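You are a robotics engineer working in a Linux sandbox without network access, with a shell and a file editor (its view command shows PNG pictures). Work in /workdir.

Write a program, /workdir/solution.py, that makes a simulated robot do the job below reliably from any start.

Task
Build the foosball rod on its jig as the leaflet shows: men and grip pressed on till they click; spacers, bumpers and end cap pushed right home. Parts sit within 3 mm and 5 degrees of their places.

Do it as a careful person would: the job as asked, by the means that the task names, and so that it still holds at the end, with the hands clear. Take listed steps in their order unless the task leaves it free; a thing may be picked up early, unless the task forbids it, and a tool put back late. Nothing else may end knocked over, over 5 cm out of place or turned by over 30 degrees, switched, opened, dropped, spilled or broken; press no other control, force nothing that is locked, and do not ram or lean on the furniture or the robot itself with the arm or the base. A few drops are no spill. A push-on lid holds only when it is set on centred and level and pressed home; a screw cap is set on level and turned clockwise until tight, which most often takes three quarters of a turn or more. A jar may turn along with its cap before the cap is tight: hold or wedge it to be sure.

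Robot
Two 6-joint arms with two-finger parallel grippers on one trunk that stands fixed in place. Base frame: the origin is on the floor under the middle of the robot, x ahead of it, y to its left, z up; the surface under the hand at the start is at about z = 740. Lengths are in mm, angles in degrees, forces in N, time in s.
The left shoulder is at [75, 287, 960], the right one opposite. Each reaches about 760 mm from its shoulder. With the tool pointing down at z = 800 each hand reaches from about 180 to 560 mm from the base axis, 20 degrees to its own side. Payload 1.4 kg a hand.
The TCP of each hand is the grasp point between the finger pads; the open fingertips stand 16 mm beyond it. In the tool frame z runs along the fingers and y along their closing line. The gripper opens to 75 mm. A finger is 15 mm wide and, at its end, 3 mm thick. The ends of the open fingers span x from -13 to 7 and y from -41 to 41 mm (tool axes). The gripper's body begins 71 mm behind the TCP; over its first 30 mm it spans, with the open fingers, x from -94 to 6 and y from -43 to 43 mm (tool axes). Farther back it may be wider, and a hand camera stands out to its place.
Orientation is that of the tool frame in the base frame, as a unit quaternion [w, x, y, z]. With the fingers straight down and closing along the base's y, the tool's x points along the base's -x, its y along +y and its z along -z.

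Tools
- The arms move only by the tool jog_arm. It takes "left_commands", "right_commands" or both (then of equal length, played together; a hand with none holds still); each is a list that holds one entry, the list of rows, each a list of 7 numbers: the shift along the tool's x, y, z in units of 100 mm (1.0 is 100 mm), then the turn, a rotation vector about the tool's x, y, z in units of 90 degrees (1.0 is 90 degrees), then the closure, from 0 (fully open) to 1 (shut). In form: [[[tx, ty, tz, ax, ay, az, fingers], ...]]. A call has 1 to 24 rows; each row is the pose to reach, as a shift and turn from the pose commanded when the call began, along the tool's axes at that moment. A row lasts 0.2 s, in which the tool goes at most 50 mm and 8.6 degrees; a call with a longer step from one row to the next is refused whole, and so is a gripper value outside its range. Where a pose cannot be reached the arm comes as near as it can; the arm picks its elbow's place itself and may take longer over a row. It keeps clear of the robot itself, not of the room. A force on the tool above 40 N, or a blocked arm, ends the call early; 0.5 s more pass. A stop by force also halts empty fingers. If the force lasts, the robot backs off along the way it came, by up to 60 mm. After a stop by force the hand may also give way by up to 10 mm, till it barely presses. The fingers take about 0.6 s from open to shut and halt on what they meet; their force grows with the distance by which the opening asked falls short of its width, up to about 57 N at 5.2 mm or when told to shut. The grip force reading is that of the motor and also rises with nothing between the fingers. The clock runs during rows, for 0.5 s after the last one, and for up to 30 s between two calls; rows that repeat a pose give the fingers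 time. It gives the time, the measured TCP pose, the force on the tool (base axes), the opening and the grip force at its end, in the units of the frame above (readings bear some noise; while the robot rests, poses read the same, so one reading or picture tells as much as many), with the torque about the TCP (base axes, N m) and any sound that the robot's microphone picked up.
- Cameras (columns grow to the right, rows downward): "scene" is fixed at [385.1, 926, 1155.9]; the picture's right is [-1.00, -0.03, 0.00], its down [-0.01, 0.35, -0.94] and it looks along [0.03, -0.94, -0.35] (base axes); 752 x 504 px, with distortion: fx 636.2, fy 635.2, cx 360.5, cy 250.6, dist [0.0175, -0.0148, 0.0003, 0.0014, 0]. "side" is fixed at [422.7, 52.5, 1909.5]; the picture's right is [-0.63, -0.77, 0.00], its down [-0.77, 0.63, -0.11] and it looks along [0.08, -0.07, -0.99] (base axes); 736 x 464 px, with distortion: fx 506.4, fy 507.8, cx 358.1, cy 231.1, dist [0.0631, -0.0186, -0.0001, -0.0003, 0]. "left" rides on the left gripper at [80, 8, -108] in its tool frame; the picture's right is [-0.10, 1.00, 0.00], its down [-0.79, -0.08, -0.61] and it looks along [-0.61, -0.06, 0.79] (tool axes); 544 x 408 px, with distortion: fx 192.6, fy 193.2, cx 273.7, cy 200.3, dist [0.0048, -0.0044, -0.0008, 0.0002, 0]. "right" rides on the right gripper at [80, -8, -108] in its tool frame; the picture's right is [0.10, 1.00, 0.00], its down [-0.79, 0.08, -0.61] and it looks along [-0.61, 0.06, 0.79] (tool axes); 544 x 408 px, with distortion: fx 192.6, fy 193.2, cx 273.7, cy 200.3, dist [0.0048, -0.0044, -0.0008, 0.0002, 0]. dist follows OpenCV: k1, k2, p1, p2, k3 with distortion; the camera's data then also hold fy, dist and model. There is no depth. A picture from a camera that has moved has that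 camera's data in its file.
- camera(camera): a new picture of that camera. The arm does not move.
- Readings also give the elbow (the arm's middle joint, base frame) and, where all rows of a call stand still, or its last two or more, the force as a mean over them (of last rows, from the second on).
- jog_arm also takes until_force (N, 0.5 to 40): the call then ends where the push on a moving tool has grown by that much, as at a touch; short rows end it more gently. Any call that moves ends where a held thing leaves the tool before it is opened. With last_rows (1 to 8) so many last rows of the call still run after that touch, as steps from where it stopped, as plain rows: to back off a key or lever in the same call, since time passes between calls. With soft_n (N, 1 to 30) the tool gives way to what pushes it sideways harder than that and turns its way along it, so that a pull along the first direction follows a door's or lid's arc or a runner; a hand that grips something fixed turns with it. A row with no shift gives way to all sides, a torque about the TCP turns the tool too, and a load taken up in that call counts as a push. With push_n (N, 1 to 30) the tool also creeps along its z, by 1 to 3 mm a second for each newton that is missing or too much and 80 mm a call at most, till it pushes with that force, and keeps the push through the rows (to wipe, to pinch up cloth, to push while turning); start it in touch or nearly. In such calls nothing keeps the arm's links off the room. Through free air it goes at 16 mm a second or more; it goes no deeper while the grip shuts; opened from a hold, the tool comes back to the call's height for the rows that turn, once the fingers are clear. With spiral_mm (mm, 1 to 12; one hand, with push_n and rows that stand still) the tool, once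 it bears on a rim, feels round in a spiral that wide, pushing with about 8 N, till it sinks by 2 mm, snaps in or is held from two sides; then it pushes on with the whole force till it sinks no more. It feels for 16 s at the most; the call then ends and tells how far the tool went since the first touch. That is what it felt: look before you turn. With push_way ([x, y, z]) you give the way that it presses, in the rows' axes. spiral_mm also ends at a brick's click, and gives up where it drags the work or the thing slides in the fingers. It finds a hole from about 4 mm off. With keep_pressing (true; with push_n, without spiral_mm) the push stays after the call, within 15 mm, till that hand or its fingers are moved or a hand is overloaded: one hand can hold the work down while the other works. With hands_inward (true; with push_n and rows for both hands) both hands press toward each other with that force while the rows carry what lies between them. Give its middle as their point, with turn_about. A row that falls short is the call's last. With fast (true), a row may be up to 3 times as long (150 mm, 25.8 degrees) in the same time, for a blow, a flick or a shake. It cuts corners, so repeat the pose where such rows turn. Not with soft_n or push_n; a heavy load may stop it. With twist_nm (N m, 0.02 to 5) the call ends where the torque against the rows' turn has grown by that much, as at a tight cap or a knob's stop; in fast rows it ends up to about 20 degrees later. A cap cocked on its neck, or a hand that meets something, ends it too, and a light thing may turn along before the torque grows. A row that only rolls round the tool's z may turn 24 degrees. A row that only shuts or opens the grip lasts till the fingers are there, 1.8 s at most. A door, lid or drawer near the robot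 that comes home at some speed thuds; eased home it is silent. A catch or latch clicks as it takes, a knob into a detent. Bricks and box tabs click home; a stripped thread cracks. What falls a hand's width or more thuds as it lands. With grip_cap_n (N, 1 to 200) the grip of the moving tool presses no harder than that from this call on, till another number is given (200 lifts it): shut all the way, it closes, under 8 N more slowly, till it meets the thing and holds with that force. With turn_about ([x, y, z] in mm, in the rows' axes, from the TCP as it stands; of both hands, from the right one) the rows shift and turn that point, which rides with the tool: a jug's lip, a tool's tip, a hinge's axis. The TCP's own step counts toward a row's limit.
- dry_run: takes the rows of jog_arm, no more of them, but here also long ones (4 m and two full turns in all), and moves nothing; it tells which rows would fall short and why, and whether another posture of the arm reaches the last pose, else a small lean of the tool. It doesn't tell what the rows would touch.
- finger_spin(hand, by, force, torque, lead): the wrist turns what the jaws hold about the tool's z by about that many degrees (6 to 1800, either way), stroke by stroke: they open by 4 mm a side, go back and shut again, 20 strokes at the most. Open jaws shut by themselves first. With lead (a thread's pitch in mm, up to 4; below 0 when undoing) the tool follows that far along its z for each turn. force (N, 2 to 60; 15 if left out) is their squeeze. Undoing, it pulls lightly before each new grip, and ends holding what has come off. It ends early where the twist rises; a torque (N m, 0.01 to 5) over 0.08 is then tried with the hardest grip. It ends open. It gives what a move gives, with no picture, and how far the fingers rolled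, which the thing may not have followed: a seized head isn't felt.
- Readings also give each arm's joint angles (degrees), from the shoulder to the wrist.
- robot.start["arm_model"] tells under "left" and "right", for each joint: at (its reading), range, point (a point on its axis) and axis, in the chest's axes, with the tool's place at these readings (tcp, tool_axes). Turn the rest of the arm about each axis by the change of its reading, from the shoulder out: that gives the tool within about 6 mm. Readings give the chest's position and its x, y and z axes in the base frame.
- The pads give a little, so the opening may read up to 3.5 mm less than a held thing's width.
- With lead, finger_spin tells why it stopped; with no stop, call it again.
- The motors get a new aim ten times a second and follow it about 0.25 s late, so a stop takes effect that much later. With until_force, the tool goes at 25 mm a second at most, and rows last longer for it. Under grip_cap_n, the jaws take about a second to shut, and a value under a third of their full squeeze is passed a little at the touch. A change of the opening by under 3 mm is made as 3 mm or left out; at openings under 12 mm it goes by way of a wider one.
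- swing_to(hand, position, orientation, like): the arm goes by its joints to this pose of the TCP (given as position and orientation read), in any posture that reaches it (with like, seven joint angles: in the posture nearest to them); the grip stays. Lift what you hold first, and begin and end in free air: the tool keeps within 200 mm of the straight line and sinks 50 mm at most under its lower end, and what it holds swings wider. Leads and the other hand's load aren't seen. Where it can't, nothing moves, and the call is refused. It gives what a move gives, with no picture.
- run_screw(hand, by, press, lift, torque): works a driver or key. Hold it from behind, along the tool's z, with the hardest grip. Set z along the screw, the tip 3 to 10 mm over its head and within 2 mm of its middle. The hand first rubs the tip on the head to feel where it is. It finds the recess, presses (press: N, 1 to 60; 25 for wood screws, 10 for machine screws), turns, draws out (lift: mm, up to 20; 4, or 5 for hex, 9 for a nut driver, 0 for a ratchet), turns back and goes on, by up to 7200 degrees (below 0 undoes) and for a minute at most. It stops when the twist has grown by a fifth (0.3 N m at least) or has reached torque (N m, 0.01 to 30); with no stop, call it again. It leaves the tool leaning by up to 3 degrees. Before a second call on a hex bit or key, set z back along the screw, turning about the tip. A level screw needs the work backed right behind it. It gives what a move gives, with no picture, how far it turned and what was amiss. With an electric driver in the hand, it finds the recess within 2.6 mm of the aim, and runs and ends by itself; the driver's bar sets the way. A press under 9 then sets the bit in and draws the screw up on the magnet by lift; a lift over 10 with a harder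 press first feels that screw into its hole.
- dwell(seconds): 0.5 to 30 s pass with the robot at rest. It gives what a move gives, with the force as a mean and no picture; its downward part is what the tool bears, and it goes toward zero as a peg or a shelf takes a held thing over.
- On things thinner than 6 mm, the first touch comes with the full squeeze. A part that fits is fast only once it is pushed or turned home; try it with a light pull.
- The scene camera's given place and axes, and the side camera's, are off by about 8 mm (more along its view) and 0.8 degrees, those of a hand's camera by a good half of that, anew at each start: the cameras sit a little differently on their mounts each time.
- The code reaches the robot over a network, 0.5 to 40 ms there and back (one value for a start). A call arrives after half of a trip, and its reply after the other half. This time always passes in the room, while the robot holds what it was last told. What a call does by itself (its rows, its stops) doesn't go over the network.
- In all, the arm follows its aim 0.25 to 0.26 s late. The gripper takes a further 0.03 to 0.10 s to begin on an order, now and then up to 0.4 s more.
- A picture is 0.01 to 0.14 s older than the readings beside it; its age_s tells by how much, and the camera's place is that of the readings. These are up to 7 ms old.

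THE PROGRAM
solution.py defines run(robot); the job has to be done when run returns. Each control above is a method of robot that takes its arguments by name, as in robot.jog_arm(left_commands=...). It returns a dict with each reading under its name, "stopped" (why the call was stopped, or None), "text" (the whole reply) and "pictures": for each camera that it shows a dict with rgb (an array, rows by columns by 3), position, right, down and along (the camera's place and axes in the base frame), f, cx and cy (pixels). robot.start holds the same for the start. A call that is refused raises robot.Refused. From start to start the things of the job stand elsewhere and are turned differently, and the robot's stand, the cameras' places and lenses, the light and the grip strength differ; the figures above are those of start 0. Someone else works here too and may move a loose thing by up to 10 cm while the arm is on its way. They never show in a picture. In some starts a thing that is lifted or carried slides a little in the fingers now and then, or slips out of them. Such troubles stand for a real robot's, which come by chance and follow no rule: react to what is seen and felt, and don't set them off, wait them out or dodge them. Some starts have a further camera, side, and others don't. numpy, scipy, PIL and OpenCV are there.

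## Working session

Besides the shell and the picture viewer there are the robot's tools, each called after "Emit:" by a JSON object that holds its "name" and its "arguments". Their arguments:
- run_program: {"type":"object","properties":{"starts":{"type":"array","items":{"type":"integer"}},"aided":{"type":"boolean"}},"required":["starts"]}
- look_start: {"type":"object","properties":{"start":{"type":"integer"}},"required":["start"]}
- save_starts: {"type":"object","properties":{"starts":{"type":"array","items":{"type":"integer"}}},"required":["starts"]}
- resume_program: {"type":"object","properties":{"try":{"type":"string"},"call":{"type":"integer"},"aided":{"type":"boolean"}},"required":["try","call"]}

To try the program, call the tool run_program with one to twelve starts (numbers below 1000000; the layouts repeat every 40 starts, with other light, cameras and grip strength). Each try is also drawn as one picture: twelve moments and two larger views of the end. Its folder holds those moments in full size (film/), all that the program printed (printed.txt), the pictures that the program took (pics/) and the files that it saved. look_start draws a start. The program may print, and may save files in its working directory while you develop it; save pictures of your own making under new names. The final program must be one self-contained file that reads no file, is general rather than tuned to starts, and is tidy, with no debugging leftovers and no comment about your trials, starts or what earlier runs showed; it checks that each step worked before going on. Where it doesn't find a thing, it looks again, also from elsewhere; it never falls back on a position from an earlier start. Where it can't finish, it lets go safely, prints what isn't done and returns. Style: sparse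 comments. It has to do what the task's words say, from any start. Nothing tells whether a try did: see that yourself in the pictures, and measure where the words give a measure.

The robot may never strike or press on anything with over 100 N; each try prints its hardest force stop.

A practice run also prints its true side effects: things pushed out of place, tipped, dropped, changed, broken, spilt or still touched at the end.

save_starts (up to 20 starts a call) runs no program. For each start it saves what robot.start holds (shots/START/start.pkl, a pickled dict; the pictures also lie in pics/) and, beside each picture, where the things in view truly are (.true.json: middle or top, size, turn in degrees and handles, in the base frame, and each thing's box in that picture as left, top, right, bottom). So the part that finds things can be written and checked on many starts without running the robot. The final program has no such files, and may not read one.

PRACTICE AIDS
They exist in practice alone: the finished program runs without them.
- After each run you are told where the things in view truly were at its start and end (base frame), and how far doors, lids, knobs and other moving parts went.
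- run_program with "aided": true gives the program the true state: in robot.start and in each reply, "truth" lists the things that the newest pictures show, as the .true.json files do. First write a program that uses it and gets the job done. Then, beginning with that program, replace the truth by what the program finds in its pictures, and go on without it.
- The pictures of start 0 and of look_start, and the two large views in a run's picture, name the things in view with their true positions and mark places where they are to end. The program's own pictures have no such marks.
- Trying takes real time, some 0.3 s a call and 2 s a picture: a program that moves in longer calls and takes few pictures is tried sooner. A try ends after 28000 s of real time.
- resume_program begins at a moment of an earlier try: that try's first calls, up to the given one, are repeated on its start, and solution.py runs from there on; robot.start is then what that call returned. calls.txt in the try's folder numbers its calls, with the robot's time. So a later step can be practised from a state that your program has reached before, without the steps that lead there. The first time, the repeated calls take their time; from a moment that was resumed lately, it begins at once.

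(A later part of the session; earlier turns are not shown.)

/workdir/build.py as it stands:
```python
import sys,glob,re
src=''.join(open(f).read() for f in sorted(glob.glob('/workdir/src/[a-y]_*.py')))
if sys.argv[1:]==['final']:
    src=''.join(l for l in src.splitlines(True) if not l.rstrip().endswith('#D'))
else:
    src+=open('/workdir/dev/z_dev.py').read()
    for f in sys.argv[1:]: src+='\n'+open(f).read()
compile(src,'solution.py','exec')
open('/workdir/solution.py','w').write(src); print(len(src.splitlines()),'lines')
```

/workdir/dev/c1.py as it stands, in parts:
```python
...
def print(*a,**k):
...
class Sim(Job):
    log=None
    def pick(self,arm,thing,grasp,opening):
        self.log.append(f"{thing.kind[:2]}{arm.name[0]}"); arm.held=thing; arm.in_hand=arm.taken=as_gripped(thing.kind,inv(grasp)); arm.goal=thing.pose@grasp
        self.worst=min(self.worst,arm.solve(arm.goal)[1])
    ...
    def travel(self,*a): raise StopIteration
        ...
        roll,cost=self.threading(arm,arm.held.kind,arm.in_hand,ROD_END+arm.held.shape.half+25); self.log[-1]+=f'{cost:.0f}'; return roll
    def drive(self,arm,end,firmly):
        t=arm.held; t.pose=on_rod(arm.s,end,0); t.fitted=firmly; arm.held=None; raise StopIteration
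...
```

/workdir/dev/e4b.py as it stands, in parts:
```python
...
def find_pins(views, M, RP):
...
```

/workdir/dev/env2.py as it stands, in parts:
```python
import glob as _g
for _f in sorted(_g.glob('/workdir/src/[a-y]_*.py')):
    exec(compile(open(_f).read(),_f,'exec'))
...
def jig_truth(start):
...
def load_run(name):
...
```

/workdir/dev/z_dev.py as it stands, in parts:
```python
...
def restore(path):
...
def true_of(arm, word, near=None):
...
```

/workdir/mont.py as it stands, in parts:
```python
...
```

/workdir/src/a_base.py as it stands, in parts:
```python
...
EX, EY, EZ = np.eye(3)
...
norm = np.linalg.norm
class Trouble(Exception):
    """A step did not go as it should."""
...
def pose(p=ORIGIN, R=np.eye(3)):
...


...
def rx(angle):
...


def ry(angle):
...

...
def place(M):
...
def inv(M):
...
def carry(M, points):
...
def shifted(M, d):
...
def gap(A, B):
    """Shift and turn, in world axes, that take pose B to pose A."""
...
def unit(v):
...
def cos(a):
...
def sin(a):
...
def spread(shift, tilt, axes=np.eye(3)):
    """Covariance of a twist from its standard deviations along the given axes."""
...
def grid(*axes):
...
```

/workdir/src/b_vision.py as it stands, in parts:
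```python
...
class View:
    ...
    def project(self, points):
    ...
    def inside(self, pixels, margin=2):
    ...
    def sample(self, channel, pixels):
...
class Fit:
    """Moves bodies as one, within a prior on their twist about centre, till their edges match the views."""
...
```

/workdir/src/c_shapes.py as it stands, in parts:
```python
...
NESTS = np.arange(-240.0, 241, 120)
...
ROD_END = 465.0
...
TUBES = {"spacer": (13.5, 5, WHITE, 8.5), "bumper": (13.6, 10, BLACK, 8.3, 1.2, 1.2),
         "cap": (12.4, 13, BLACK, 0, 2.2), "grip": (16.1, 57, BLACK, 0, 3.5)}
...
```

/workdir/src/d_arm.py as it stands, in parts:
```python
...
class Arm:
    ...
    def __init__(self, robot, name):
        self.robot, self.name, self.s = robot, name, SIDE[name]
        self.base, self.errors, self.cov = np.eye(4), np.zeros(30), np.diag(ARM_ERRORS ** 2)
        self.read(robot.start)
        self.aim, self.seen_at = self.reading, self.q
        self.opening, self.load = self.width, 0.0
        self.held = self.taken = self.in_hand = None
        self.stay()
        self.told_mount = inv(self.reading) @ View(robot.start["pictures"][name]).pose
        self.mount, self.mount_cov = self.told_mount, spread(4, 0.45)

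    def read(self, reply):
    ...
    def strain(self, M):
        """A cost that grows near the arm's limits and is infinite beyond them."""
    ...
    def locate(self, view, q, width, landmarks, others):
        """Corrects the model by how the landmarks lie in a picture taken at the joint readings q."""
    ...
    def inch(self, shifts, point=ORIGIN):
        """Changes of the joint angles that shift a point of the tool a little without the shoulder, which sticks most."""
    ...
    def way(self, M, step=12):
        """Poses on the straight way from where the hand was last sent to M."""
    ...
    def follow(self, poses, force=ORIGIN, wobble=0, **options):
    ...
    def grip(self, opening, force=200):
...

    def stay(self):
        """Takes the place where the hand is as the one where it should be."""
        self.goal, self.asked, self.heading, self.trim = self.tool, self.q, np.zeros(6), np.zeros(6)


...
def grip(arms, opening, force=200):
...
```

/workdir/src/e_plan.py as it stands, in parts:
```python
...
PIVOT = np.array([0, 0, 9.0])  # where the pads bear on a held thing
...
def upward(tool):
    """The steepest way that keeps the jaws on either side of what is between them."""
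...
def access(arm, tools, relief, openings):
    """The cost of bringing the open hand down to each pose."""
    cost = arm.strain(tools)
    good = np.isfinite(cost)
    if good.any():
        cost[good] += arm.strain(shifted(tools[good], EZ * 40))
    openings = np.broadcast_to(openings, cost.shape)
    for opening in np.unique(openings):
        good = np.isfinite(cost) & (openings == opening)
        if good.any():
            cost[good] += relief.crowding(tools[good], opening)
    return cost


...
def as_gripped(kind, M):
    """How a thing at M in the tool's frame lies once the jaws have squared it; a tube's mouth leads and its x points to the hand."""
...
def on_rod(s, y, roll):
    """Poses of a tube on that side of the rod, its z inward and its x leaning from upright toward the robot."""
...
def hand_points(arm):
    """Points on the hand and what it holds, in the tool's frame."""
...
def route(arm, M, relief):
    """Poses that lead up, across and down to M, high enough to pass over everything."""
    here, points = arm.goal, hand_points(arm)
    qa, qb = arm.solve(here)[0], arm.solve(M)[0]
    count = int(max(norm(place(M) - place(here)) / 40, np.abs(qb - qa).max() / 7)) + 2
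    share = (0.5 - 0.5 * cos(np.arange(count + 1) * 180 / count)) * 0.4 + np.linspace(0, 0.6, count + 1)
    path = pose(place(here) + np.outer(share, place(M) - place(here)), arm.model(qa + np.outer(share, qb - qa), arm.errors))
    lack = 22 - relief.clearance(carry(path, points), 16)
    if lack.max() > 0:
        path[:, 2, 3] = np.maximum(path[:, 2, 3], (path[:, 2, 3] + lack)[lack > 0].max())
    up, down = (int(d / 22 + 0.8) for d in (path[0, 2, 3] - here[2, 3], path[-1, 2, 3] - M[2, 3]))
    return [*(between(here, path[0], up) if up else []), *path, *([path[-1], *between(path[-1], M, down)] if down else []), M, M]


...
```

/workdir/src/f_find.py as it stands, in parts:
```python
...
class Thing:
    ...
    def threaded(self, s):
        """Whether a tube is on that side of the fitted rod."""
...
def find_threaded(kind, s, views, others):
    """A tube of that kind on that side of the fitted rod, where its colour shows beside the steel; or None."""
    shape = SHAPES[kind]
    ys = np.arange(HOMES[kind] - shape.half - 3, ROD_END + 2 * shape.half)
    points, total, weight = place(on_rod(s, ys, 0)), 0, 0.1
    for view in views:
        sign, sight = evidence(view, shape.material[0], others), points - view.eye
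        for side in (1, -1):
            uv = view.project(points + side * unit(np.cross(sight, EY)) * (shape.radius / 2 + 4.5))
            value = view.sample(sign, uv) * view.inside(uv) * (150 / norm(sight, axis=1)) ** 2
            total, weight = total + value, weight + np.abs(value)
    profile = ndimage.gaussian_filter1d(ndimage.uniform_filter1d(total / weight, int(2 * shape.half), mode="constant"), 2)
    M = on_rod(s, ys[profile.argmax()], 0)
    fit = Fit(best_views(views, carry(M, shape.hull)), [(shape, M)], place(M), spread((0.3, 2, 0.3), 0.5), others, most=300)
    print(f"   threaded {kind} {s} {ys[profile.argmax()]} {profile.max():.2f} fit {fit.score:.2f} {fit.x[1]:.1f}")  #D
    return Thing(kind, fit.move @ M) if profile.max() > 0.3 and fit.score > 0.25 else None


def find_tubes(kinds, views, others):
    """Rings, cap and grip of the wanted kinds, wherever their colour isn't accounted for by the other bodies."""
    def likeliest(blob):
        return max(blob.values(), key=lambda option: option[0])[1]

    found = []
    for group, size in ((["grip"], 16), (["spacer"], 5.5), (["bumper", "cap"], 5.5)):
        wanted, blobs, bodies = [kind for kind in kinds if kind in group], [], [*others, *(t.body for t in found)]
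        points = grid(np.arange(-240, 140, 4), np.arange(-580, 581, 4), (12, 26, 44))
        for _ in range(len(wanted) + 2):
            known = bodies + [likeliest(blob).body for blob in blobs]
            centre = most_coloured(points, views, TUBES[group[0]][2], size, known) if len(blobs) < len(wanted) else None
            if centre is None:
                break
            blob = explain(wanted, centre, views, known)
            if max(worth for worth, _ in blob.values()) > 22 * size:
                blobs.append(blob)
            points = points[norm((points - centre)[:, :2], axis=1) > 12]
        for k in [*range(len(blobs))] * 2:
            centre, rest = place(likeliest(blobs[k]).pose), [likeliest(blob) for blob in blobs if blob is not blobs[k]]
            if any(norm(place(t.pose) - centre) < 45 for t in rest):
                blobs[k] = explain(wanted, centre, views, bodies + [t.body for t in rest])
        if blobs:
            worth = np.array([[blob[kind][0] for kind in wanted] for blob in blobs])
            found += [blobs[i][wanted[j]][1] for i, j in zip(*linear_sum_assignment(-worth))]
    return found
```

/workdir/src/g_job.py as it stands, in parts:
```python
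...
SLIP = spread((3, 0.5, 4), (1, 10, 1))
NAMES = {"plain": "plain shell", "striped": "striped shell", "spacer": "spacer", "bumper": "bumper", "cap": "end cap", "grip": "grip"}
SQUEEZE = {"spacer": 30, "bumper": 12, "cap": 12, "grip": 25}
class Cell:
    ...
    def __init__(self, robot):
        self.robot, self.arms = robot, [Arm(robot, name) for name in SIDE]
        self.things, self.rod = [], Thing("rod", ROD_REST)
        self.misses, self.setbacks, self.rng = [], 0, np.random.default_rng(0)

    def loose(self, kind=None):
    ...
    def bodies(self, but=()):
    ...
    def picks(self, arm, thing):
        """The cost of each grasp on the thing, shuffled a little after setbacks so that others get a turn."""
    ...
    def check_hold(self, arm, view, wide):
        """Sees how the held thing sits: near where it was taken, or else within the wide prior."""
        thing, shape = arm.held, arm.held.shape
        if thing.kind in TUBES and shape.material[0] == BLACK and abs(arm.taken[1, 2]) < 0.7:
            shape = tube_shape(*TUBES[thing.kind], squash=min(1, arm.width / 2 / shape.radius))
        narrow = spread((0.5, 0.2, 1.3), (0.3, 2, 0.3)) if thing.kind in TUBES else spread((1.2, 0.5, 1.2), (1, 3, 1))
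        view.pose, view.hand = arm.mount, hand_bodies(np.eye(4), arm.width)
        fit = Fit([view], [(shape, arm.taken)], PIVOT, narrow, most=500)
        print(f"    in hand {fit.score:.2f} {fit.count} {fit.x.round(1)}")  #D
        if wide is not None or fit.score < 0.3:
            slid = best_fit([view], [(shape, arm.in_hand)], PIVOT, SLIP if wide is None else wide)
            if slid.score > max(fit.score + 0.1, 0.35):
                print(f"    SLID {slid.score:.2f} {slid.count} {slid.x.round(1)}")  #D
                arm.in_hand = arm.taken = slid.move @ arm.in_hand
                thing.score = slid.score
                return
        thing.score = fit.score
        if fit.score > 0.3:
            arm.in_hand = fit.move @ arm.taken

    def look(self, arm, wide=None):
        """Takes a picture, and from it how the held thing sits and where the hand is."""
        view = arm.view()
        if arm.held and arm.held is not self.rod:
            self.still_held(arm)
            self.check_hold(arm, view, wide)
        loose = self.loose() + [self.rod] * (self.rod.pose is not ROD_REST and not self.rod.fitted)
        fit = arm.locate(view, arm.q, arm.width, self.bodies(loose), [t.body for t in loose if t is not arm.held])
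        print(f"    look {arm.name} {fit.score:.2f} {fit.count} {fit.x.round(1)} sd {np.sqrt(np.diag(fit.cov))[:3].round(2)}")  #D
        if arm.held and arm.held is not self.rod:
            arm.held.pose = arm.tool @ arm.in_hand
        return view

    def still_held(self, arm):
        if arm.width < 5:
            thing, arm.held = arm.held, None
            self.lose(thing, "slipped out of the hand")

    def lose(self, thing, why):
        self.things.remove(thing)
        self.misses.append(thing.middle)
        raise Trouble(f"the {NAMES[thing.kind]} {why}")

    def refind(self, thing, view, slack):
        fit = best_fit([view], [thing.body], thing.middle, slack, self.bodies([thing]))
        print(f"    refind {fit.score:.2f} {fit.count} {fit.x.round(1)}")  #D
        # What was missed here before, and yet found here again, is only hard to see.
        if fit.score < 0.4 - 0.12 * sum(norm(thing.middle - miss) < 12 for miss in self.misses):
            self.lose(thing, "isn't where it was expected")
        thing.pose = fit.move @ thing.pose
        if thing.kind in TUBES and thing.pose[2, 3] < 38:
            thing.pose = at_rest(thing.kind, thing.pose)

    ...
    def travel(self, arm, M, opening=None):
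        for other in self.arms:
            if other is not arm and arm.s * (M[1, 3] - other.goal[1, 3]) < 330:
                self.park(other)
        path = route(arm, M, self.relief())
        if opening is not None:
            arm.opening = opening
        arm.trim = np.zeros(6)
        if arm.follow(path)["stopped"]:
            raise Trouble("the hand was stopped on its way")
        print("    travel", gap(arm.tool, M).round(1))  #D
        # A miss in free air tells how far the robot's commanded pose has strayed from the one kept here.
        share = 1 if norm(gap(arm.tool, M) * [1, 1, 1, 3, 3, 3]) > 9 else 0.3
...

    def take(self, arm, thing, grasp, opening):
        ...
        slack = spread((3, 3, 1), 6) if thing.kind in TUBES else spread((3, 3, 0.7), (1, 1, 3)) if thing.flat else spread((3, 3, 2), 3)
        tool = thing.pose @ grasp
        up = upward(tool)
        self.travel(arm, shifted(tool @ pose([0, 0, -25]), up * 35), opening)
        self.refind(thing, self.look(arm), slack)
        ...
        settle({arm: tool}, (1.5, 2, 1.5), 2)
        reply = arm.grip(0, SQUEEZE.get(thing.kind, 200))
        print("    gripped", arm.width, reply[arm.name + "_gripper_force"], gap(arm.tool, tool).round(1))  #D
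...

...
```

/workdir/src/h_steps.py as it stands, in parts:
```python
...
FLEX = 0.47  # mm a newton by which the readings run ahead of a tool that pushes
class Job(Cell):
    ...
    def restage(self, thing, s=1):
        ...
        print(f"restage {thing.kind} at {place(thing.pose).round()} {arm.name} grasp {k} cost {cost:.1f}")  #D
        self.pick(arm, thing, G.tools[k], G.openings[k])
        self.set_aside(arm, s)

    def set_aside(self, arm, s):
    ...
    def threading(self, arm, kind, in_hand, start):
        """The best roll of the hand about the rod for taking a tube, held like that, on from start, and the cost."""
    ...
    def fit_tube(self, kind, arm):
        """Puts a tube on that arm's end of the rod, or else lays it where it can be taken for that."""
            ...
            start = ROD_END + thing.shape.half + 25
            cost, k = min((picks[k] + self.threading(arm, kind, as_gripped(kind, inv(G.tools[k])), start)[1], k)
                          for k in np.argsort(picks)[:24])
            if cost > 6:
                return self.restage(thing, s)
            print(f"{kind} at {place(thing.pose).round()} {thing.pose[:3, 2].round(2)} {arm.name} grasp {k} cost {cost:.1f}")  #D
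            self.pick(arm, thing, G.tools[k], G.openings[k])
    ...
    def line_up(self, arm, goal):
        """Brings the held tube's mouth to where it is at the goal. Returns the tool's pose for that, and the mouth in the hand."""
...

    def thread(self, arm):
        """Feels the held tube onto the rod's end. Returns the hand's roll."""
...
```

```bash
cd /workdir; cat > dev/edit1.py <<'E'
import re
def sub(path, old, new, count=1):
    s=open(path).read()
    assert s.count(old)>=1, (path, old[:60])
    assert count!=1 or s.count(old)==1, ('many', old[:60])
    open(path,'w').write(s.replace(old,new))
def between_marks(path, a, b, new):
    s=open(path).read(); i=s.index(a); j=s.index(b,i)
    open(path,'w').write(s[:i]+new+s[j:])
E
cat > /tmp/ed.py <<'E'
exec(open('/workdir/dev/edit1.py').read())
D,P,F,G,H=('/workdir/src/'+n+'.py' for n in ('d_arm','e_plan','f_find','g_job','h_steps'))
sub(D,"self.opening, self.load = self.width, 0.0","self.opening, self.span, self.load = self.width, 0.0, 0.0")
sub(D,'''    def stay(self):''','''    def shut(self, force):
        """Shuts the jaws, waits till they rest and notes the span of what they hold."""
        for _ in range(5):
            self.span = self.width
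            self.grip(0, force)
            if abs(self.width - self.span) < 0.5:
                break

    def stay(self):''')
sub(P,'''    cost = arm.strain(tools)
    good = np.isfinite(cost)
    if good.any():
        cost[good] += arm''','''    cost = np.where(place(tools @ arm.mount)[..., 2] > 0, arm.strain(tools), np.inf)
    good = np.isfinite(cost)
    if good.any():
        cost[good] += arm''')
sub(P,'''    here, points = arm.goal, hand_points(arm)
''','''    here, points = arm.goal, hand_points(arm)
    # Round things bounce and roll away if they fall, so they are carried low and slowly.
    pace, room = (22, 13) if arm.held and arm.held.kind in TUBES else (40, 22)
''')
sub(P,"norm(place(M) - place(here)) / 40, np.abs(qb - qa).max() / 7)) + 2","norm(place(M) - place(here)), np.abs(qb - qa).max() * 5.7) / pace) + 2")
sub(P,"lack = 22 - relief","lack = room - relief")
sub(F,"if profile.max() > 0.3 and fit.score > 0.25 else None","if fit.score + profile.max() / 4 > 0.24 else None")
sub(F,'''def find_tubes(''','''def find_pins(views, M):
    """The shift along and the roll about its axis that put the pins of the rod at M on dark spots, and how well."""
    slides = np.arange(-40, 40.1, 0.5)
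    slide, roll = grid(slides, np.arange(-90, 90, 3)).T
    poses, pins = M @ pose(np.outer(slide, EY)) @ ry(roll), grid([0], NESTS, (-8.7, 8.7))
    points, total, weight = carry(poses, pins), 0, 0.5
    for view in views:
        sight, uv = view.eye - points, view.project(points)
        facing = (unit(sight) * poses[:, None, :3, 2]).sum(-1) * pins[:, 2] > -2
        w = facing * view.inside(uv, 10) * view.sample(view.free, uv) * np.minimum(170 / norm(sight, axis=-1), 1) ** 3
        beside = np.minimum(*(view.sample(view.bright, view.project(points + d * M[:3, 1])) for d in (-6, 6)))
        total, weight = total + (w * np.tanh((beside - view.sample(view.bright, uv)) / 0.4)).sum(1), weight + w.sum(1)
    score = ndimage.gaussian_filter((total / weight).reshape(len(slides), -1), 1.5, mode=("nearest", "wrap")).ravel()
    return slide[score.argmax()], roll[score.argmax()], score.max()


def find_tubes(''')
between_marks(G,"        fit = Fit([view], [(shape, arm.taken)], PIVOT, narrow, most=500)","    def look(self",'''
        def trial(M, cov, doubt, seek=True, share=1):
            fit = Fit([view], [(shape, M)], PIVOT, cov * share, most=500, seek=seek)
            return fit.score - doubt * (1 + share * fit.surprise ** 2 / 5), fit, M

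        trials = [trial(arm.taken, narrow, 0, False), trial(arm.in_hand, narrow, 0.02, False), trial(arm.taken, narrow, 0.03)]
        if wide is not None or max(t[0] for t in trials) < 0.3:
            trials += [trial(arm.in_hand, SLIP if wide is None else wide, 0.09, share=share) for share in (0.25, 1)]
        _, fit, M = max(trials, key=lambda t: t[0])
        print(f"    in hand {[t[1] for t in trials].index(fit)} {fit.score:.2f} {fit.count} {fit.x.round(1)}", *(f"{t[1].score:.2f}" for t in trials))  #D
        thing.score = fit.score
        if fit.score > 0.3:
            arm.in_hand = fit.move @ M
            if fit is not trials[0][1] or fit.surprise > 2.5:
                arm.taken = arm.in_hand

''')
sub(G,"        if arm.width < 5:\n","        if arm.held and arm.width < 0.6 * arm.span:\n")
between_marks(G,"        # What was missed here before","            self.lose(thing, \"isn't where","        if fit.score < 0.24:\n")
sub(G,'''        if arm.follow(path)["stopped"]:
''','''        if arm.follow(path)["stopped"]:
            self.still_held(arm)
''')
sub(G,'''        tool = thing.pose @ grasp
        up = upward(tool)''','''        if thing.kind in TUBES and thing.threaded(arm.s):
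            slack = spread((0.3, 3, 0.3), 0.3)
        tool = thing.pose @ grasp
        up = upward(tool)''')
between_marks(G,"        reply = arm.grip(0, SQUEEZE","    def pick(",'''        arm.shut(SQUEEZE.get(thing.kind, 200))
        print("    gripped", arm.width, 0, gap(arm.tool, tool).round(1))  #D
        if arm.width < 6:
            self.lose(thing, "wasn't between the jaws")
        arm.held, arm.trim, M = thing, np.zeros(6), inv(arm.tool) @ thing.pose
        if thing.kind in ("spacer", "bumper") and arm.width < 2 * thing.shape.half + 1:
            M = pose(place(M), rx(90))
        arm.in_hand = arm.taken = as_gripped(thing.kind, M)

''')
sub(G,"self.misses, self.setbacks, self.rng = [], 0, np.random","self.setbacks, self.rng = 0, np.random")
sub(G,"        self.misses.append(thing.middle)\n","")
E
python3 /tmp/ed.py; grep -n "misses" src/*.py | grep -v "d_arm"; grep -h "threaded" runs/023*/log.txt | sed 's/  */ /g' | cut -c1-70 | sort | uniq | head -50
```

```text
 threaded bumper -1 262.0 -0.53 fit 0.06 -0.5
 threaded bumper -1 262.0 -0.53 fit 0.08 -0.3
 threaded bumper -1 262.0 -0.53 fit 0.09 -0.1
 threaded bumper -1 262.0 -0.53 fit 0.09 -1.6
 threaded bumper -1 262.0 -0.53 fit 0.10 2.5
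 threaded bumper -1 262.0 -0.54 fit 0.07 -1.0
 threaded bumper -1 262.0 -0.54 fit 0.08 -1.1
 threaded bumper -1 262.0 -0.54 fit 0.08 2.4
 threaded bumper -1 262.0 -0.54 fit 0.10 -3.6
 threaded bumper -1 262.0 -0.54 fit 0.11 -2.8
 threaded bumper -1 466.0 0.18 fit 0.28 1.5
 threaded bumper 1 262.0 -0.48 fit 0.10 -4.2
 threaded bumper 1 262.0 -0.52 fit 0.18 -2.5
 threaded bumper 1 271.0 0.13 fit 0.42 4.7
 threaded bumper 1 274.0 0.63 fit 0.44 1.6
 threaded bumper 1 484.0 -0.33 fit 0.01 0.1
 threaded bumper 1 484.0 -0.33 fit 0.01 1.0
 threaded grip -1 578.5 -0.30 fit 0.07 0.0
 threaded grip -1 578.5 -0.31 fit 0.01 0.0
 threaded grip -1 578.5 -0.31 fit 0.01 0.1
 threaded grip -1 578.5 -0.31 fit 0.07 0.3
 threaded grip -1 578.5 -0.32 fit 0.01 -0.1
 threaded spacer -1 252.0 -0.54 fit 0.10 -3.7
 threaded spacer -1 252.0 -0.55 fit 0.07 0.9
 threaded spacer -1 252.0 -0.56 fit 0.11 -2.6
 threaded spacer -1 252.0 -0.56 fit 0.11 -2.9
 threaded spacer -1 252.0 -0.56 fit 0.11 -3.3
 threaded spacer -1 252.0 -0.56 fit 0.12 -3.7
 threaded spacer -1 252.0 -0.56 fit 0.13 -3.1
 threaded spacer -1 252.0 -0.56 fit 0.13 -3.6
 threaded spacer -1 252.0 -0.56 fit 0.13 -3.7
 threaded spacer -1 252.0 -0.56 fit 0.13 -3.9
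 threaded spacer -1 252.0 -0.56 fit 0.14 -3.6
 threaded spacer -1 252.0 -0.56 fit 0.14 -3.9
 threaded spacer -1 252.0 -0.57 fit 0.10 -3.9
 threaded spacer -1 252.0 -0.57 fit 0.13 -3.2
 threaded spacer -1 428.0 -0.23 fit 0.45 0.2
 threaded spacer -1 428.0 -0.24 fit 0.40 0.1
 threaded spacer -1 428.0 -0.26 fit 0.43 0.1
 threaded spacer -1 428.0 -0.26 fit 0.43 0.2
 threaded spacer -1 428.0 -0.26 fit 0.45 0.1
 threaded spacer -1 428.0 -0.26 fit 0.45 0.2
 threaded spacer -1 428.0 -0.26 fit 0.46 0.2
 threaded spacer -1 428.0 -0.28 fit 0.42 0.1
 threaded spacer -1 428.0 -0.29 fit 0.45 0.2
 threaded spacer -1 428.0 -0.29 fit 0.46 0.2
 threaded spacer -1 428.0 -0.30 fit 0.43 0.2
 threaded spacer -1 428.0 -0.32 fit 0.45 0.2
 threaded spacer -1 429.0 -0.00 fit 0.45 1.2
 threaded spacer -1 429.0 -0.03 fit 0.43 1.2
```

```bash
cd /workdir; cat > /tmp/ed.py <<'E'
exec(open('/workdir/dev/edit1.py').read())
D,P,F,G,H=('/workdir/src/'+n+'.py' for n in ('d_arm','e_plan','f_find','g_job','h_steps'))
sub(F,"profile.max() / 4 > 0.24","profile.max() / 4 > 0.2")
sub(H,'''            cost, k = min((picks[k] + self.threading(arm, kind, as_gripped(kind, inv(G.tools[k])), start)[1], k)
                          for k in np.argsort(picks)[:24])
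            if cost > 6:
                return self.restage(thing, s)
''','''            options = [(*self.threading(arm, kind, as_gripped(kind, inv(G.tools[k])), start), k) for k in np.argsort(picks)[:24]]
            roll, cost, k = min(options, key=lambda o: o[1] + picks[o[2]])
            if cost + picks[k] > 6:
                return self.restage(thing, s)
''')
sub(H,'''            self.pick(arm, thing, G.tools[k], G.openings[k])
            roll = self.thread(arm)
''','''            # The rod's end alone doesn't tell its distance, so the hand first sights the jig from there.
            self.travel(arm, shifted(on_rod(s, start - 195, roll), EZ * 55) @ inv(as_gripped(kind, inv(G.tools[k]))), G.openings[k])
            shot = arm.view(), arm.q, arm.width
            self.pick(arm, thing, G.tools[k], G.openings[k])
            arm.locate(*shot, self.bodies(self.loose()), [])
            roll = self.thread(arm)
''')
between_marks(H,"    def thread(self, arm):","    def drive(self",'''    def tap(self, arm, before, squeeze):
        """Sets the held tube's mouth on the rod's end from that pose and works it on. Tells whether it went."""
        s, t = arm.s, np.arange(24)
        tool, mouth = self.line_up(arm, before)
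        print("    TRUE", place(arm.held.pose), true_of(arm, arm.held.kind, place(arm.held.pose)))  #D
        radius = np.clip((t - 3) / 12, 0, 1) * np.clip((23 - t) / 2, 0, 1)
        wobble = np.c_[4 * sin(t * 60) * radius, 2 * cos(t * 48) * radius, np.minimum(2.5 * t + 2.5, 14)] @ before[:3, :3].T
        arm.follow([tool] * 24, wobble=arm.inch(wobble, mouth), grip_cap_n=squeeze)
        for force in (0, 2, 4) if arm.held.kind == "spacer" else (0, 3, 5, 7):
            if force:
                arm.follow([tool] * 5, -s * EY * force, arm.inch(wobble[-1] + wobble[11:16] * [0.5, 0, 0.5], mouth))
            self.still_held(arm)
            depth = ROD_END - s * carry(arm.tool, mouth)[1] - FLEX * max(s * arm.force[1], 0)
            print("    enter", force, round(depth, 1), arm.force, arm.width, true_of(arm, arm.held.kind, place(arm.held.pose)))  #D
            if depth > 9:
                arm.stay()
                return True
        arm.follow([tool, *arm.way(shifted(tool, s * EY * 10), 5)])
        return False

    def thread(self, arm):
        """Feels the held tube onto the rod's end. Returns the hand's roll."""
        thing, s = arm.held, arm.s
        start = ROD_END + thing.shape.half
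        roll, cost = self.threading(arm, thing.kind, arm.in_hand, start + 25)
        if abs(arm.in_hand[1, 2]) > 0.7 or not np.isfinite(cost):
            raise Trouble(f"the {NAMES[thing.kind]} sits badly in the hand")
        self.travel(arm, on_rod(s, start + 22, roll) @ inv(arm.in_hand))
        for rise, aside in ((0, 0), (2, 0), (-2, 0), (4, 0), (-4, 0), (1, 1.5), (-1, -1.5), (1, -1.5), (-1, 1.5)):
            self.look(arm, SLIP)
            if self.tap(arm, on_rod(s, start + 5, roll) @ pose([rise, aside, 0]), SQUEEZE[thing.kind]):
                return roll
        raise Trouble(f"the {NAMES[thing.kind]} doesn't go on the rod")

''')
E
python3 /tmp/ed.py
sed -i "s/        if not hasattr(a, 'asked'):.*/        if not hasattr(a, 'span'): a.span = 0/" dev/z_dev.py
python3 - <<'E'
exec(open('/workdir/dev/env2.py').read())
for n in (11,15,3,14): print(n,jig_truth(n))
E
cat > dev/x9.py <<'E'
AIDED, JIG_AT = True, np.array([JX,JY,740])
def experiment(robot):
    job=restore(CP); robot.n=CPN
    left,right=job.arms
    def thread(arm):
        thing, s = arm.held, arm.s
        start = ROD_END + thing.shape.half
        roll, cost = job.threading(arm, thing.kind, arm.in_hand, start + 25)
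        job.travel(arm, on_rod(s, start + 22, roll) @ inv(arm.in_hand))
        for rise,aside,squeeze in PLAN:
            arm.grip(0,squeeze); arm.grip(0,squeeze)
            job.look(arm, SLIP)
            print('TAP',squeeze,rise,aside,arm.width)
            ok=job.tap(arm, on_rod(s, start + 5, roll) @ pose([rise, aside, 0]), squeeze)
            print('RESULT',squeeze,rise,aside,ok)
            if ok:
                line=arm.tool
                for k in range(8):
                    M=shifted(line,EY*(s*(start+12)-carry(line,place(arm.in_hand))[1]))
                    arm.follow(arm.way(M,4)+[M]*2, s*EY*k*1.5, grip_cap_n=max(squeeze,12))
                    if s*carry(arm.tool,place(arm.in_hand))[1]>start+6: break
                arm.slide(shifted(M,s*EY*8))
        raise Trouble('done')
    job.thread=thread
    try: job.fit_tube(KIND,right if ARM=='right' else left)
    except Trouble as t: print('Trouble',t)
E
```

```text
11 [545.  20. 740.]
15 [595. -30. 740.]
3 [645. -30. 740.]
14 [545. 120. 740.]
```

```bash
cd /workdir; cat > /tmp/p.py <<'E'
JX,JY,CP,CPN,KIND,ARM=545,20,'/workdir/runs/023_start11/cp590.pkl',590,'bumper','right'
PLAN=[(r,0,q) for q in (12,5,8) for r in (0,1.5,-1.5,3,-3)]+[(0,a,5) for a in (1.5,-1.5)]
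E
python3 build.py /tmp/p.py dev/x9.py; grep -n "^590\|^ *590" runs/023_start11/calls.txt | cut -c1-200; ls runs/023_start11 | head -30
```

```text
2118 lines
590:590 832.9 s camera
calls.txt
cp117.pkl
cp135.pkl
cp165.pkl
cp182.pkl
cp186.pkl
cp224.pkl
cp242.pkl
cp25.pkl
cp284.pkl
cp339.pkl
cp371.pkl
cp393.pkl
cp422.pkl
cp446.pkl
cp45.pkl
cp470.pkl
cp496.pkl
cp517.pkl
cp549.pkl
cp590.pkl
cp68.pkl
cp707.pkl
cp778.pkl
cp812.pkl
cp85.pkl
cp905.pkl
cp968.pkl
film
film.png
```

Emit:
{"name": "resume_program", "arguments": {"try": "023_start11", "call": 590, "aided": true}}

```text
start 11: the program ran to its end; ended at 1166 s after 373 calls; force stops 0; side effects: rod bumper b is still touched; picture: runs/024_start11/film.png
truly, at the start (base frame, mm): plain man shell middle [495.0, 343.0, 747.0], turned 112.0 degrees; plain man shell middle [517.0, 448.0, 747.0], turned 97.0 degrees; plain man shell middle [392.0, 234.0, 747.0], turned 105.0 degrees; plain man shell middle [388.0, 145.0, 747.0], turned -91.0 degrees; plain man shell middle [371.0, 51.0, 747.0], turned -91.0 degrees; spare foosball rod middle [629.0, 20.0, 770.0], turned 0.0 degrees; spacer ring middle [373.0, 401.0, 758.0], turned -180.0 degrees; rod bumper middle [360.0, 440.0, 769.0], turned -28.0 degrees; rod end cap middle [424.0, 415.0, 768.0], turned 90.0 degrees; spacer ring middle [365.0, -361.0, 758.0], turned 5.0 degrees; rod bumper middle [360.0, -400.0, 769.0], turned 24.0 degrees; striped man shell middle [379.0, -14.0, 747.0], turned -94.0 degrees; striped man shell middle [381.0, -91.0, 747.0], turned -92.0 degrees; striped man shell middle [395.0, -152.0, 747.0], turned -102.0 degrees; striped man shell middle [390.0, -250.0, 747.0], turned -80.0 degrees; striped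 man shell middle [551.0, -349.0, 747.0], turned 139.0 degrees
truly, at the end (base frame, mm): plain man shell middle [528.0, -101.0, 781.0], turned -90.0 degrees; plain man shell middle [527.0, 19.0, 781.0], turned -90.0 degrees; plain man shell middle [528.0, -221.0, 781.0], turned -90.0 degrees; plain man shell middle [527.0, 259.0, 781.0], turned -90.0 degrees; plain man shell middle [527.0, 139.0, 781.0], turned -90.0 degrees; spare foosball rod middle [545.0, 18.0, 788.0], turned -180.0 degrees; spacer ring middle [545.0, 280.0, 787.0], turned 179.0 degrees; rod bumper middle [545.0, 295.0, 787.0], turned -180.0 degrees; rod end cap middle [424.0, 415.0, 768.0], turned 90.0 degrees; spacer ring middle [546.0, -243.0, 787.0], turned 0.0 degrees; rod bumper middle [545.0, -474.0, 788.0], turned -16.0 degrees; striped man shell middle [527.0, 139.0, 795.0], turned -90.0 degrees; striped man shell middle [527.0, 19.0, 795.0], turned -90.0 degrees; striped man shell middle [528.0, -101.0, 795.0], turned -90.0 degrees; striped man shell middle [528.0, -221.0, 795.0], turned -90.0 degrees; striped man shell middle [527.0, 259.0, 795.0], turned -90.0 degrees
Trouble done
== end 963 t=1166.3 cpu=13
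```

```bash
cd /workdir; cat > dev/e5.py <<'E'
import re,sys
for l in open(f'/workdir/runs/{sys.argv[1]}/log.txt'):
    l=re.sub(r'\[pic \d+\]|array|[\[\](),]',' ',l); w=l.split()
    if not w: continue
    if w[0]=='TAP': print('\n'+' '.join(w[1:]),end=' | ')
    elif w[0]=='TRUE': print('est',*(f'{float(x):.1f}' for x in w[1:4]),'true',*w[4:8],end=' | ')
    elif w[0]=='enter': print(f'{w[1]}:{float(w[2]):.0f}'+(f'({",".join(w[7:11]).replace(".","")})' if len(w)>7 else ''),end=' ')
    elif w[0]=='RESULT': print('OK' if w[-1]=='True' else '--',end='')
    elif w[0] in('STOP','Trouble'): print(*w[:8],end=' ')
print()
E
python3 dev/e5.py 024_start11
```

```text
12 0 0 24.3 | est 0.4 -479.5 47.3 true 2. -481. 46. 90 | 0:1(5,-475,48,90) 3:3(5,-474,48,90) 5:2(5,-474,48,90) 7:3(5,-474,48,90) --
12 1.5 0 24.3 | est -0.0 -479.5 48.8 true 1. -480. 47. 91 | 0:1(3,-474,43,91) 3:2(3,-474,43,91) 5:2(3,-474,43,92) 7:2(3,-473,43,92) --
12 -1.5 0 24.3 | est 0.8 -480.2 45.3 true 2. -482. 43. 91 | 0:2(6,-474,43,91) 3:2(6,-474,43,91) 5:3(6,-474,43,91) 7:3(6,-474,43,91) --
12 3 0 24.3 | est 0.1 -479.4 51.0 true 1. -480. 49. 92 | 0:1(4,-474,50,90) 3:1(4,-474,50,91) 5:1(4,-474,50,91) 7:3(4,-474,50,90) --
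12 -3 0 24.3 | est 2.3 -479.9 44.9 true 4. -480. 43. 92 | 0:2(6,-474,41,92) 3:2(6,-473,41,92) 5:3(6,-473,41,92) 7:3(6,-473,41,92) --
5 0 0 24.3 | est -0.0 -479.3 46.9 true 1. -480. 45. 91 | 0:2(3,-474,42,92) 3:2(3,-474,42,92) 5:2(3,-473,42,92) 7:3(3,-473,43,92) --
5 1.5 0 24.3 | est -0.2 -481.0 48.6 true 2. -481. 47. 91 | 0:1(6,-474,51,91) 3:2(6,-474,51,91) 5:1(6,-474,51,91) 7:2(6,-474,51,90) --
5 -1.5 0 24.3 | est 1.0 -481.6 46.5 true 2. -482. 44. 91 | 0:2(6,-474,48,91) 3:2(6,-474,48,91) 5:2(7,-474,48,91) 7:2(6,-474,48,90) --
5 3 0 24.3 | est 0.5 -480.5 51.7 true 2. -481. 50. 90 | 0:1(3,-474,49,90) 3:1(3,-474,49,90) 5:2(3,-474,49,90) 7:3(3,-474,49,90) --
5 -3 0 24.3 | est 1.8 -479.8 44.2 true 3. -481. 43. 90 | 0:2(6,-474,39,91) 3:3(6,-474,39,91) 5:3(6,-474,39,91) 7:2(6,-474,39,91) --
8 0 0 24.3 | est 0.1 -479.6 47.3 true 2. -480. 45. 91 | 0:1(4,-474,46,91) 3:2(4,-474,46,91) 5:2(4,-474,46,91) 7:2(4,-474,46,91) --
8 1.5 0 24.3 | est -0.7 -480.2 48.9 true 1. -481. 47. 90 | 0:2(5,-474,48,90) 3:2(5,-474,48,90) 5:2(5,-474,48,90) 7:3(5,-474,49,90) --
8 -1.5 0 24.3 | est 1.4 -479.9 46.4 true 3. -482. 45. 90 | 0:2(5,-474,47,89) 3:2(5,-474,47,89) 5:2(5,-474,47,89) 7:3(5,-474,47,89) --
8 3 0 24.3 | est -0.6 -479.2 50.7 true 1. -480. 48. 90 | 0:2(4,-474,50,89) 3:1(4,-474,50,89) 5:2(4,-474,51,89) 7:3(4,-474,51,89) --
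8 -3 0 24.3 | est 1.7 -480.2 45.6 true 3. -482. 43. 89 | 0:2(5,-474,39,89) 3:2(5,-474,39,90) 5:2(5,-474,39,90) 7:3(5,-474,39,90) --
5 0 1.5 24.3 | est 0.9 -479.4 48.6 true 2. -481. 46. 89 | 0:3(4,-474,43,90) 3:3(4,-474,43,91) 5:2(4,-474,43,91) 7:3(4,-474,43,91) --
5 0 -1.5 24.3 | est -0.5 -480.1 48.0 true 1. -480. 46. 89 | 0:4(1,-471,47,89) 3:5(1,-471,47,89) 5:26(-1,-449,48,92) OKTrouble done 
```

```bash
cd /workdir; cat > dev/e6.py <<'E'
exec(open('/workdir/dev/env2.py').read())
log=load_run(sys.argv[1]); side=sys.argv[2]; a,b=map(int,sys.argv[3:5]); J=jig_truth(int(sys.argv[1].split('start')[1]))
for n,(f,kw,r) in enumerate(log[a:b],a):
    if f=='jog_arm':
        w,*xyz=r[side+'_orientation']; M=pose(r[side+'_position'],Rotation.from_quat([*xyz,w]).as_matrix())
        print(n,len(kw[side+'_commands'][0]),(np.array(r[side+'_position'])-J).round(1),np.array(r[side+'_joint angles']).round(1),np.array(r.get(side+'_mean force',r[side+'_ft_force'])))
    elif f=='camera':
        print('     cam',[(np.array(t['centre'])-J) for t in r.get('truth',[]) if 'bumper' in t['name'] and t['centre'][1]<J[1]-300],[(np.array(t['centre'])-J) for t in r.get('truth',[]) if 'spare' in t['name']])
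E
python3 dev/e6.py 024_start11 right 22 75
```

```text
22 1 [   1.  -480.4   49.6] [-28.3  52.6   0.   78.6  30.2  71.6  62.1] [ 0.2  0.  -0.1]
     cam [array([   3., -481.,   46.])] [array([ 0., -1., 48.])]
24 1 [  -0.3 -481.5   49.3] [-28.5  52.5   0.   78.8  30.2  71.5  62. ] [-0.1 -0.7 -1.2]
25 1 [  -0.3 -481.6   49.5] [-28.5  52.5   0.   78.7  30.3  71.6  62. ] [ 0.   1.2 -0.2]
26 1 [   0.1 -480.6   49.3] [-28.4  52.5   0.   78.7  30.3  71.6  62. ] [-0.4 -0.2 -0.8]
     cam [array([   2., -481.,   46.])] [array([ 0., -1., 48.])]
     cam [array([   2., -481.,   46.])] [array([ 0., -1., 48.])]
29 24 [   4.  -473.9   52.3] [-27.4  52.3   0.   78.4  30.6  72.   62.6] [ 1.8 -1.7  1.3]
     cam [array([   5., -475.,   48.])] [array([ 0.,  0., 48.])]
31 5 [   3.9 -471.3   51.8] [-27.3  52.4   0.   78.5  30.7  71.6  62.7] [-0.8 -2.3 -0.9]
     cam [array([   5., -474.,   48.])] [array([ 0.,  1., 48.])]
33 5 [   4.2 -470.4   51.6] [-27.2  52.5   0.   78.1  31.2  71.6  62.6] [ 1.1 -6.3 -0.4]
     cam [array([   5., -474.,   48.])] [array([ 0.,  1., 48.])]
35 5 [   3.  -469.    51.6] [-27.1  52.4   0.   78.5  31.   71.4  62.4] [-1.3 -7.3 -0.5]
     cam [array([   5., -474.,   48.])] [array([ 0.,  1., 48.])]
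37 6 [  -0.3 -490.7   49.7] [-29.5  53.7   0.   76.4  32.   71.2  61.1] [ 0.   0.6 -0.1]
38 1 [  -0.3 -490.7   49.7] [-29.5  53.7   0.   76.4  32.   71.2  61.1] [-0.48  0.43  0.12]
39 1 [  -0.3 -490.7   49.7] [-29.5  53.7   0.   76.4  32.   71.2  61.1] [-0.55  0.41  0.01]
     cam [array([   2., -489.,   46.])] [array([ 0.,  1., 48.])]
41 3 [  -1.3 -481.5   50.5] [-28.8  52.9   0.   77.9  31.5  70.8  61.5] [ 1.7 -0.4  0.2]
42 1 [  -1.2 -481.1   50.5] [-28.7  52.9   0.   77.9  31.6  70.8  61.5] [-0.5 -0.2 -0.2]
43 1 [   0.3 -481.1   51.7] [-28.6  52.9   0.   77.6  31.6  70.8  61.6] [-0.4 -0.1 -0.2]
44 1 [   0.2 -481.4   51.7] [-28.7  52.9   0.   77.6  31.6  70.8  61.6] [-0.9 -0.6  0.2]
     cam [array([   2., -481.,   48.])] [array([ 0.,  1., 48.])]
46 1 [   0.2 -481.4   51.3] [-28.7  52.8   0.   77.9  31.2  70.8  61.6] [ 1.8 -1.5 -1. ]
     cam [array([   2., -481.,   47.])] [array([ 0.,  1., 48.])]
48 1 [  -1.4 -480.6   49.9] [-28.7  52.7   0.   78.4  30.9  70.8  61.6] [ 1.6 -1.3 -0.2]
49 1 [  -1.3 -480.3   49.6] [-28.7  52.8   0.   78.4  31.   70.8  61.6] [-0.4 -0.8 -1.1]
50 1 [  -0.4 -480.2   50.2] [-28.6  52.8   0.   78.1  31.1  70.8  61.7] [-0.6  0.3 -0.8]
     cam [array([   1., -480.,   47.])] [array([ 0.,  1., 48.])]
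     cam [array([   1., -480.,   47.])] [array([ 0.,  1., 48.])]
53 24 [   2.  -472.9   46.8] [-27.7  53.5   0.   77.7  31.4  70.8  62.1] [ 0.8 -1.4 -0.4]
     cam [array([   3., -474.,   43.])] [array([ 0.,  1., 48.])]
55 5 [   1.6 -471.2   46.7] [-27.6  53.5   0.   77.6  31.6  70.7  62.1] [-0.3 -4.  -0.6]
     cam [array([   3., -474.,   43.])] [array([ 0.,  1., 48.])]
57 5 [   1.8 -470.2   46.8] [-27.5  53.6   0.   77.5  31.8  70.6  62.2] [-0.7 -5.2  0. ]
     cam [array([   3., -474.,   43.])] [array([ 0.,  1., 48.])]
59 5 [   1.4 -469.    46.3] [-27.5  53.7   0.   77.3  32.2  70.5  62.1] [ 0.  -7.6  0.2]
     cam [array([   3., -473.,   43.])] [array([ 0.,  1., 48.])]
61 6 [  -0.6 -489.4   49.4] [-29.6  54.2   0.   75.6  32.9  70.3  60.6] [ 0.1 -0.9  0.5]
62 1 [  -0.6 -489.4   49.4] [-29.6  54.2   0.   75.6  32.9  70.3  60.6] [-0.46  0.39 -0.17]
63 1 [  -0.6 -489.4   49.4] [-29.6  54.2   0.   75.6  32.9  70.3  60.6] [-0.19  0.34  0.25]
     cam [array([   2., -487.,   46.])] [array([ 0.,  1., 48.])]
65 3 [   0.2 -481.8   45.7] [-28.6  53.4   0.   78.   30.6  71.2  62. ] [ 0.3 -0.7 -0.8]
66 1 [   0.4 -481.7   47.4] [-28.6  53.2   0.   78.   30.7  71.2  62. ] [ 0.5 -0.5 -0.6]
67 1 [   0.4 -481.7   47.3] [-28.6  53.2   0.   78.   30.7  71.2  62. ] [-0.2 -0.3  0.3]
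68 1 [   0.4 -481.7   47.4] [-28.6  53.2   0.   78.   30.7  71.2  62. ] [-0.5 -0.5 -0.6]
     cam [array([   2., -482.,   43.])] [array([ 0.,  1., 48.])]
     cam [array([   2., -482.,   43.])] [array([ 0.,  1., 48.])]
71 24 [   4.7 -472.7   46.6] [-27.5  53.8   0.   77.   31.6  71.3  62.6] [ 0.6 -1.7 -0.8]
     cam [array([   6., -474.,   43.])] [array([ 0.,  1., 48.])]
73 5 [   4.6 -471.    46.5] [-27.4  53.8   0.   76.9  31.7  71.1  62.4] [-0.3 -4.9 -1. ]
     cam [array([   6., -474.,   43.])] [array([ 0.,  1., 48.])]
```

```bash
cd /workdir; cat > /tmp/ed.py <<'E'
exec(open('/workdir/dev/edit1.py').read())
D,P,F,G,H=('/workdir/src/'+n+'.py' for n in ('d_arm','e_plan','f_find','g_job','h_steps'))
between_marks(H,"    def tap(self, arm","    def drive(self",'''    def tap(self, arm, touching):
        """Sets the held tube's mouth on the rod's end, as in that pose, and works it on. Returns where it bore if it didn't go."""
        thing, s, t = arm.held, arm.s, np.arange(16)
        tool, mouth = self.line_up(arm, touching @ pose([0, 0, -4]))
        print("    TRUE", place(thing.pose), true_of(arm, thing.kind, place(thing.pose)))  #D
        for stage in range(3):
            landed = (t > 4) | (stage > 0)
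            shifts = np.c_[1.5 * sin(t * 72) * landed, 1.5 * sin(t * 96) * landed, np.where(landed, 10, 2 * t + 2)]
            forces = np.interp(16 * stage + t, (10, 15, 31, 47), (0, 2.5, 5.5, 9))
            arm.follow([tool] * 16, np.outer(forces, -s * EY), arm.inch(shifts @ touching[:3, :3].T, mouth))
            self.still_held(arm)
            depth = ROD_END - s * carry(arm.tool, mouth)[1] - FLEX * max(s * arm.force[1], 0)
            print("    enter", forces[-1], round(depth, 1), arm.force, arm.width, true_of(arm, thing.kind, place(thing.pose)))  #D
            if depth > min(thing.shape.half + 5, 13):
                arm.stay()
                return None
            if stage == 0:
                bore = carry(arm.tool, mouth)
                print("    bore", carry(inv(on_rod(s, ROD_END, 0)), bore).round(1), carry(inv(touching), bore).round(1))  #D
        arm.follow([tool, *arm.way(shifted(tool, s * EY * (4 + depth)), 4)], s * EY * depth / 4)
        return bore

    def thread(self, arm):
        """Feels the held tube onto the rod's end, each time where that is now likeliest to be. Returns the hand's roll."""
        thing, s = arm.held, arm.s
        roll, cost = self.threading(arm, thing.kind, arm.in_hand, ROD_END + thing.shape.half + 25)
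        if abs(arm.in_hand[1, 2]) > 0.7 or not np.isfinite(cost):
            raise Trouble(f"the {NAMES[thing.kind]} sits badly in the hand")
        touching = on_rod(s, ROD_END + thing.shape.half, roll)
        self.travel(arm, touching @ pose([0, 0, -22]) @ inv(arm.in_hand))
        spots, drift = grid(np.arange(-7, 7.1, 0.5), np.arange(-4, 4.1, 0.5)), np.zeros(2)
        hope = 1 / (1 + norm((spots - [0.5, 0]) / [4, 2], axis=1) ** 2) ** 3
        for _ in range(12):
            aim = spots[hope.argmax()]
            self.look(arm, SLIP)
            print("TAP", aim, drift.round(1))  #D
            bore = self.tap(arm, touching @ pose([*(aim - drift), 0]))
            if bore is None:
                print("RESULT", carry(inv(touching), carry(arm.tool @ arm.in_hand, EZ * thing.shape.half)).round(1), True)  #D
                return roll
            bore = carry(inv(touching), bore)[:2]
            hope *= 1 - 0.9 * np.exp(-0.5 * (norm(spots - bore, axis=1) / 1.3) ** 2)
            drift = np.clip(drift + 0.5 * (bore - aim), -3, 3)
        raise Trouble(f"the {NAMES[thing.kind]} doesn't go on the rod")

''')
E
python3 /tmp/ed.py
cat > dev/x9.py <<'E'
AIDED, JIG_AT = True, np.array([JX,JY,740])
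def experiment(robot):
    job=restore(CP); robot.n=CPN
    left,right=job.arms
    real=job.thread
    def thread(arm):
        thing, s = arm.held, arm.s
        start = ROD_END + thing.shape.half
        for rep in range(REPS):
            try: real(arm)
            except Trouble as t: print('Trouble',t); continue
            line=arm.tool
            for k in range(8):
                M=shifted(line,EY*(s*(start+12)-carry(line,place(arm.in_hand))[1]))
                arm.follow(arm.way(M,4)+[M]*2, s*EY*k*1.5)
                if s*carry(arm.tool,place(arm.in_hand))[1]>start+6: break
            arm.slide(shifted(M,s*EY*18))
        raise Trouble('done')
    job.thread=thread
    try: job.fit_tube(KIND,right if ARM=='right' else left)
    except Trouble as t: print('Trouble',t)
E
cat > dev/e5.py <<'E'
import re,sys
for l in open(f'/workdir/runs/{sys.argv[1]}/log.txt'):
    l=re.sub(r'\[pic \d+\]|array|[\[\](),]',' ',l); w=l.split()
    if not w: continue
    if w[0]=='TAP': print('\n'+' '.join(w[1:]),end=' | ')
    elif w[0]=='TRUE': print('est',*(f'{float(x):.1f}' for x in w[1:4]),'true',*w[4:8],end=' | ')
    elif w[0]=='enter': print(f'{float(w[2]):.0f}'+(f'({",".join(w[7:11]).replace(".","")})' if len(w)>7 else ''),end=' ')
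    elif w[0]=='bore': print('land',*w[4:6],end=' ')
    elif w[0]=='RESULT': print('OK',*w[1:3],end='')
    elif w[0] in('STOP','Trouble'): print(*w[:8],end=' ')
print()
E
echo "JX,JY,CP,CPN,KIND,ARM,REPS=545,20,'/workdir/runs/023_start11/cp590.pkl',590,'bumper','right',6" > /tmp/p.py; python3 build.py /tmp/p.py dev/x9.py
```

```text
2123 lines
```

Emit:
{"name": "resume_program", "arguments": {"try": "023_start11", "call": 590, "aided": true}}

```text
start 11: the program ran to its end; ended at 1016 s after 159 calls; force stops 0; side effects: rod bumper b is still touched; picture: runs/025_start11/film.png
truly, at the start (base frame, mm): plain man shell middle [495.0, 343.0, 747.0], turned 112.0 degrees; plain man shell middle [517.0, 448.0, 747.0], turned 97.0 degrees; plain man shell middle [392.0, 234.0, 747.0], turned 105.0 degrees; plain man shell middle [388.0, 145.0, 747.0], turned -91.0 degrees; plain man shell middle [371.0, 51.0, 747.0], turned -91.0 degrees; spare foosball rod middle [629.0, 20.0, 770.0], turned 0.0 degrees; spacer ring middle [373.0, 401.0, 758.0], turned -180.0 degrees; rod bumper middle [360.0, 440.0, 769.0], turned -28.0 degrees; rod end cap middle [424.0, 415.0, 768.0], turned 90.0 degrees; spacer ring middle [365.0, -361.0, 758.0], turned 5.0 degrees; rod bumper middle [360.0, -400.0, 769.0], turned 24.0 degrees; striped man shell middle [379.0, -14.0, 747.0], turned -94.0 degrees; striped man shell middle [381.0, -91.0, 747.0], turned -92.0 degrees; striped man shell middle [395.0, -152.0, 747.0], turned -102.0 degrees; striped man shell middle [390.0, -250.0, 747.0], turned -80.0 degrees; striped man shell middle [551.0, -349.0, 747.0], turned 139.0 degrees
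truly, at the end (base frame, mm): plain man shell middle [527.0, -101.0, 781.0], turned -90.0 degrees; plain man shell middle [527.0, 19.0, 781.0], turned -90.0 degrees; plain man shell middle [527.0, -221.0, 781.0], turned -90.0 degrees; plain man shell middle [527.0, 259.0, 781.0], turned -90.0 degrees; plain man shell middle [527.0, 139.0, 781.0], turned -90.0 degrees; spare foosball rod middle [545.0, 18.0, 788.0], turned 180.0 degrees; spacer ring middle [545.0, 280.0, 787.0], turned 180.0 degrees; rod bumper middle [545.0, 295.0, 787.0], turned 180.0 degrees; rod end cap middle [424.0, 415.0, 768.0], turned 90.0 degrees; spacer ring middle [544.0, -243.0, 787.0], turned 0.0 degrees; rod bumper middle [543.0, -484.0, 786.0], turned 15.0 degrees; striped man shell middle [527.0, 139.0, 795.0], turned -90.0 degrees; striped man shell middle [527.0, 19.0, 795.0], turned -90.0 degrees; striped man shell middle [527.0, -101.0, 795.0], turned -90.0 degrees; striped man shell middle [527.0, -221.0, 795.0], turned -90.0 degrees; striped man shell middle [527.0, 259.0, 795.0], turned -90.0 degrees
Trouble done
== end 749 t=1015.5 cpu=8
```

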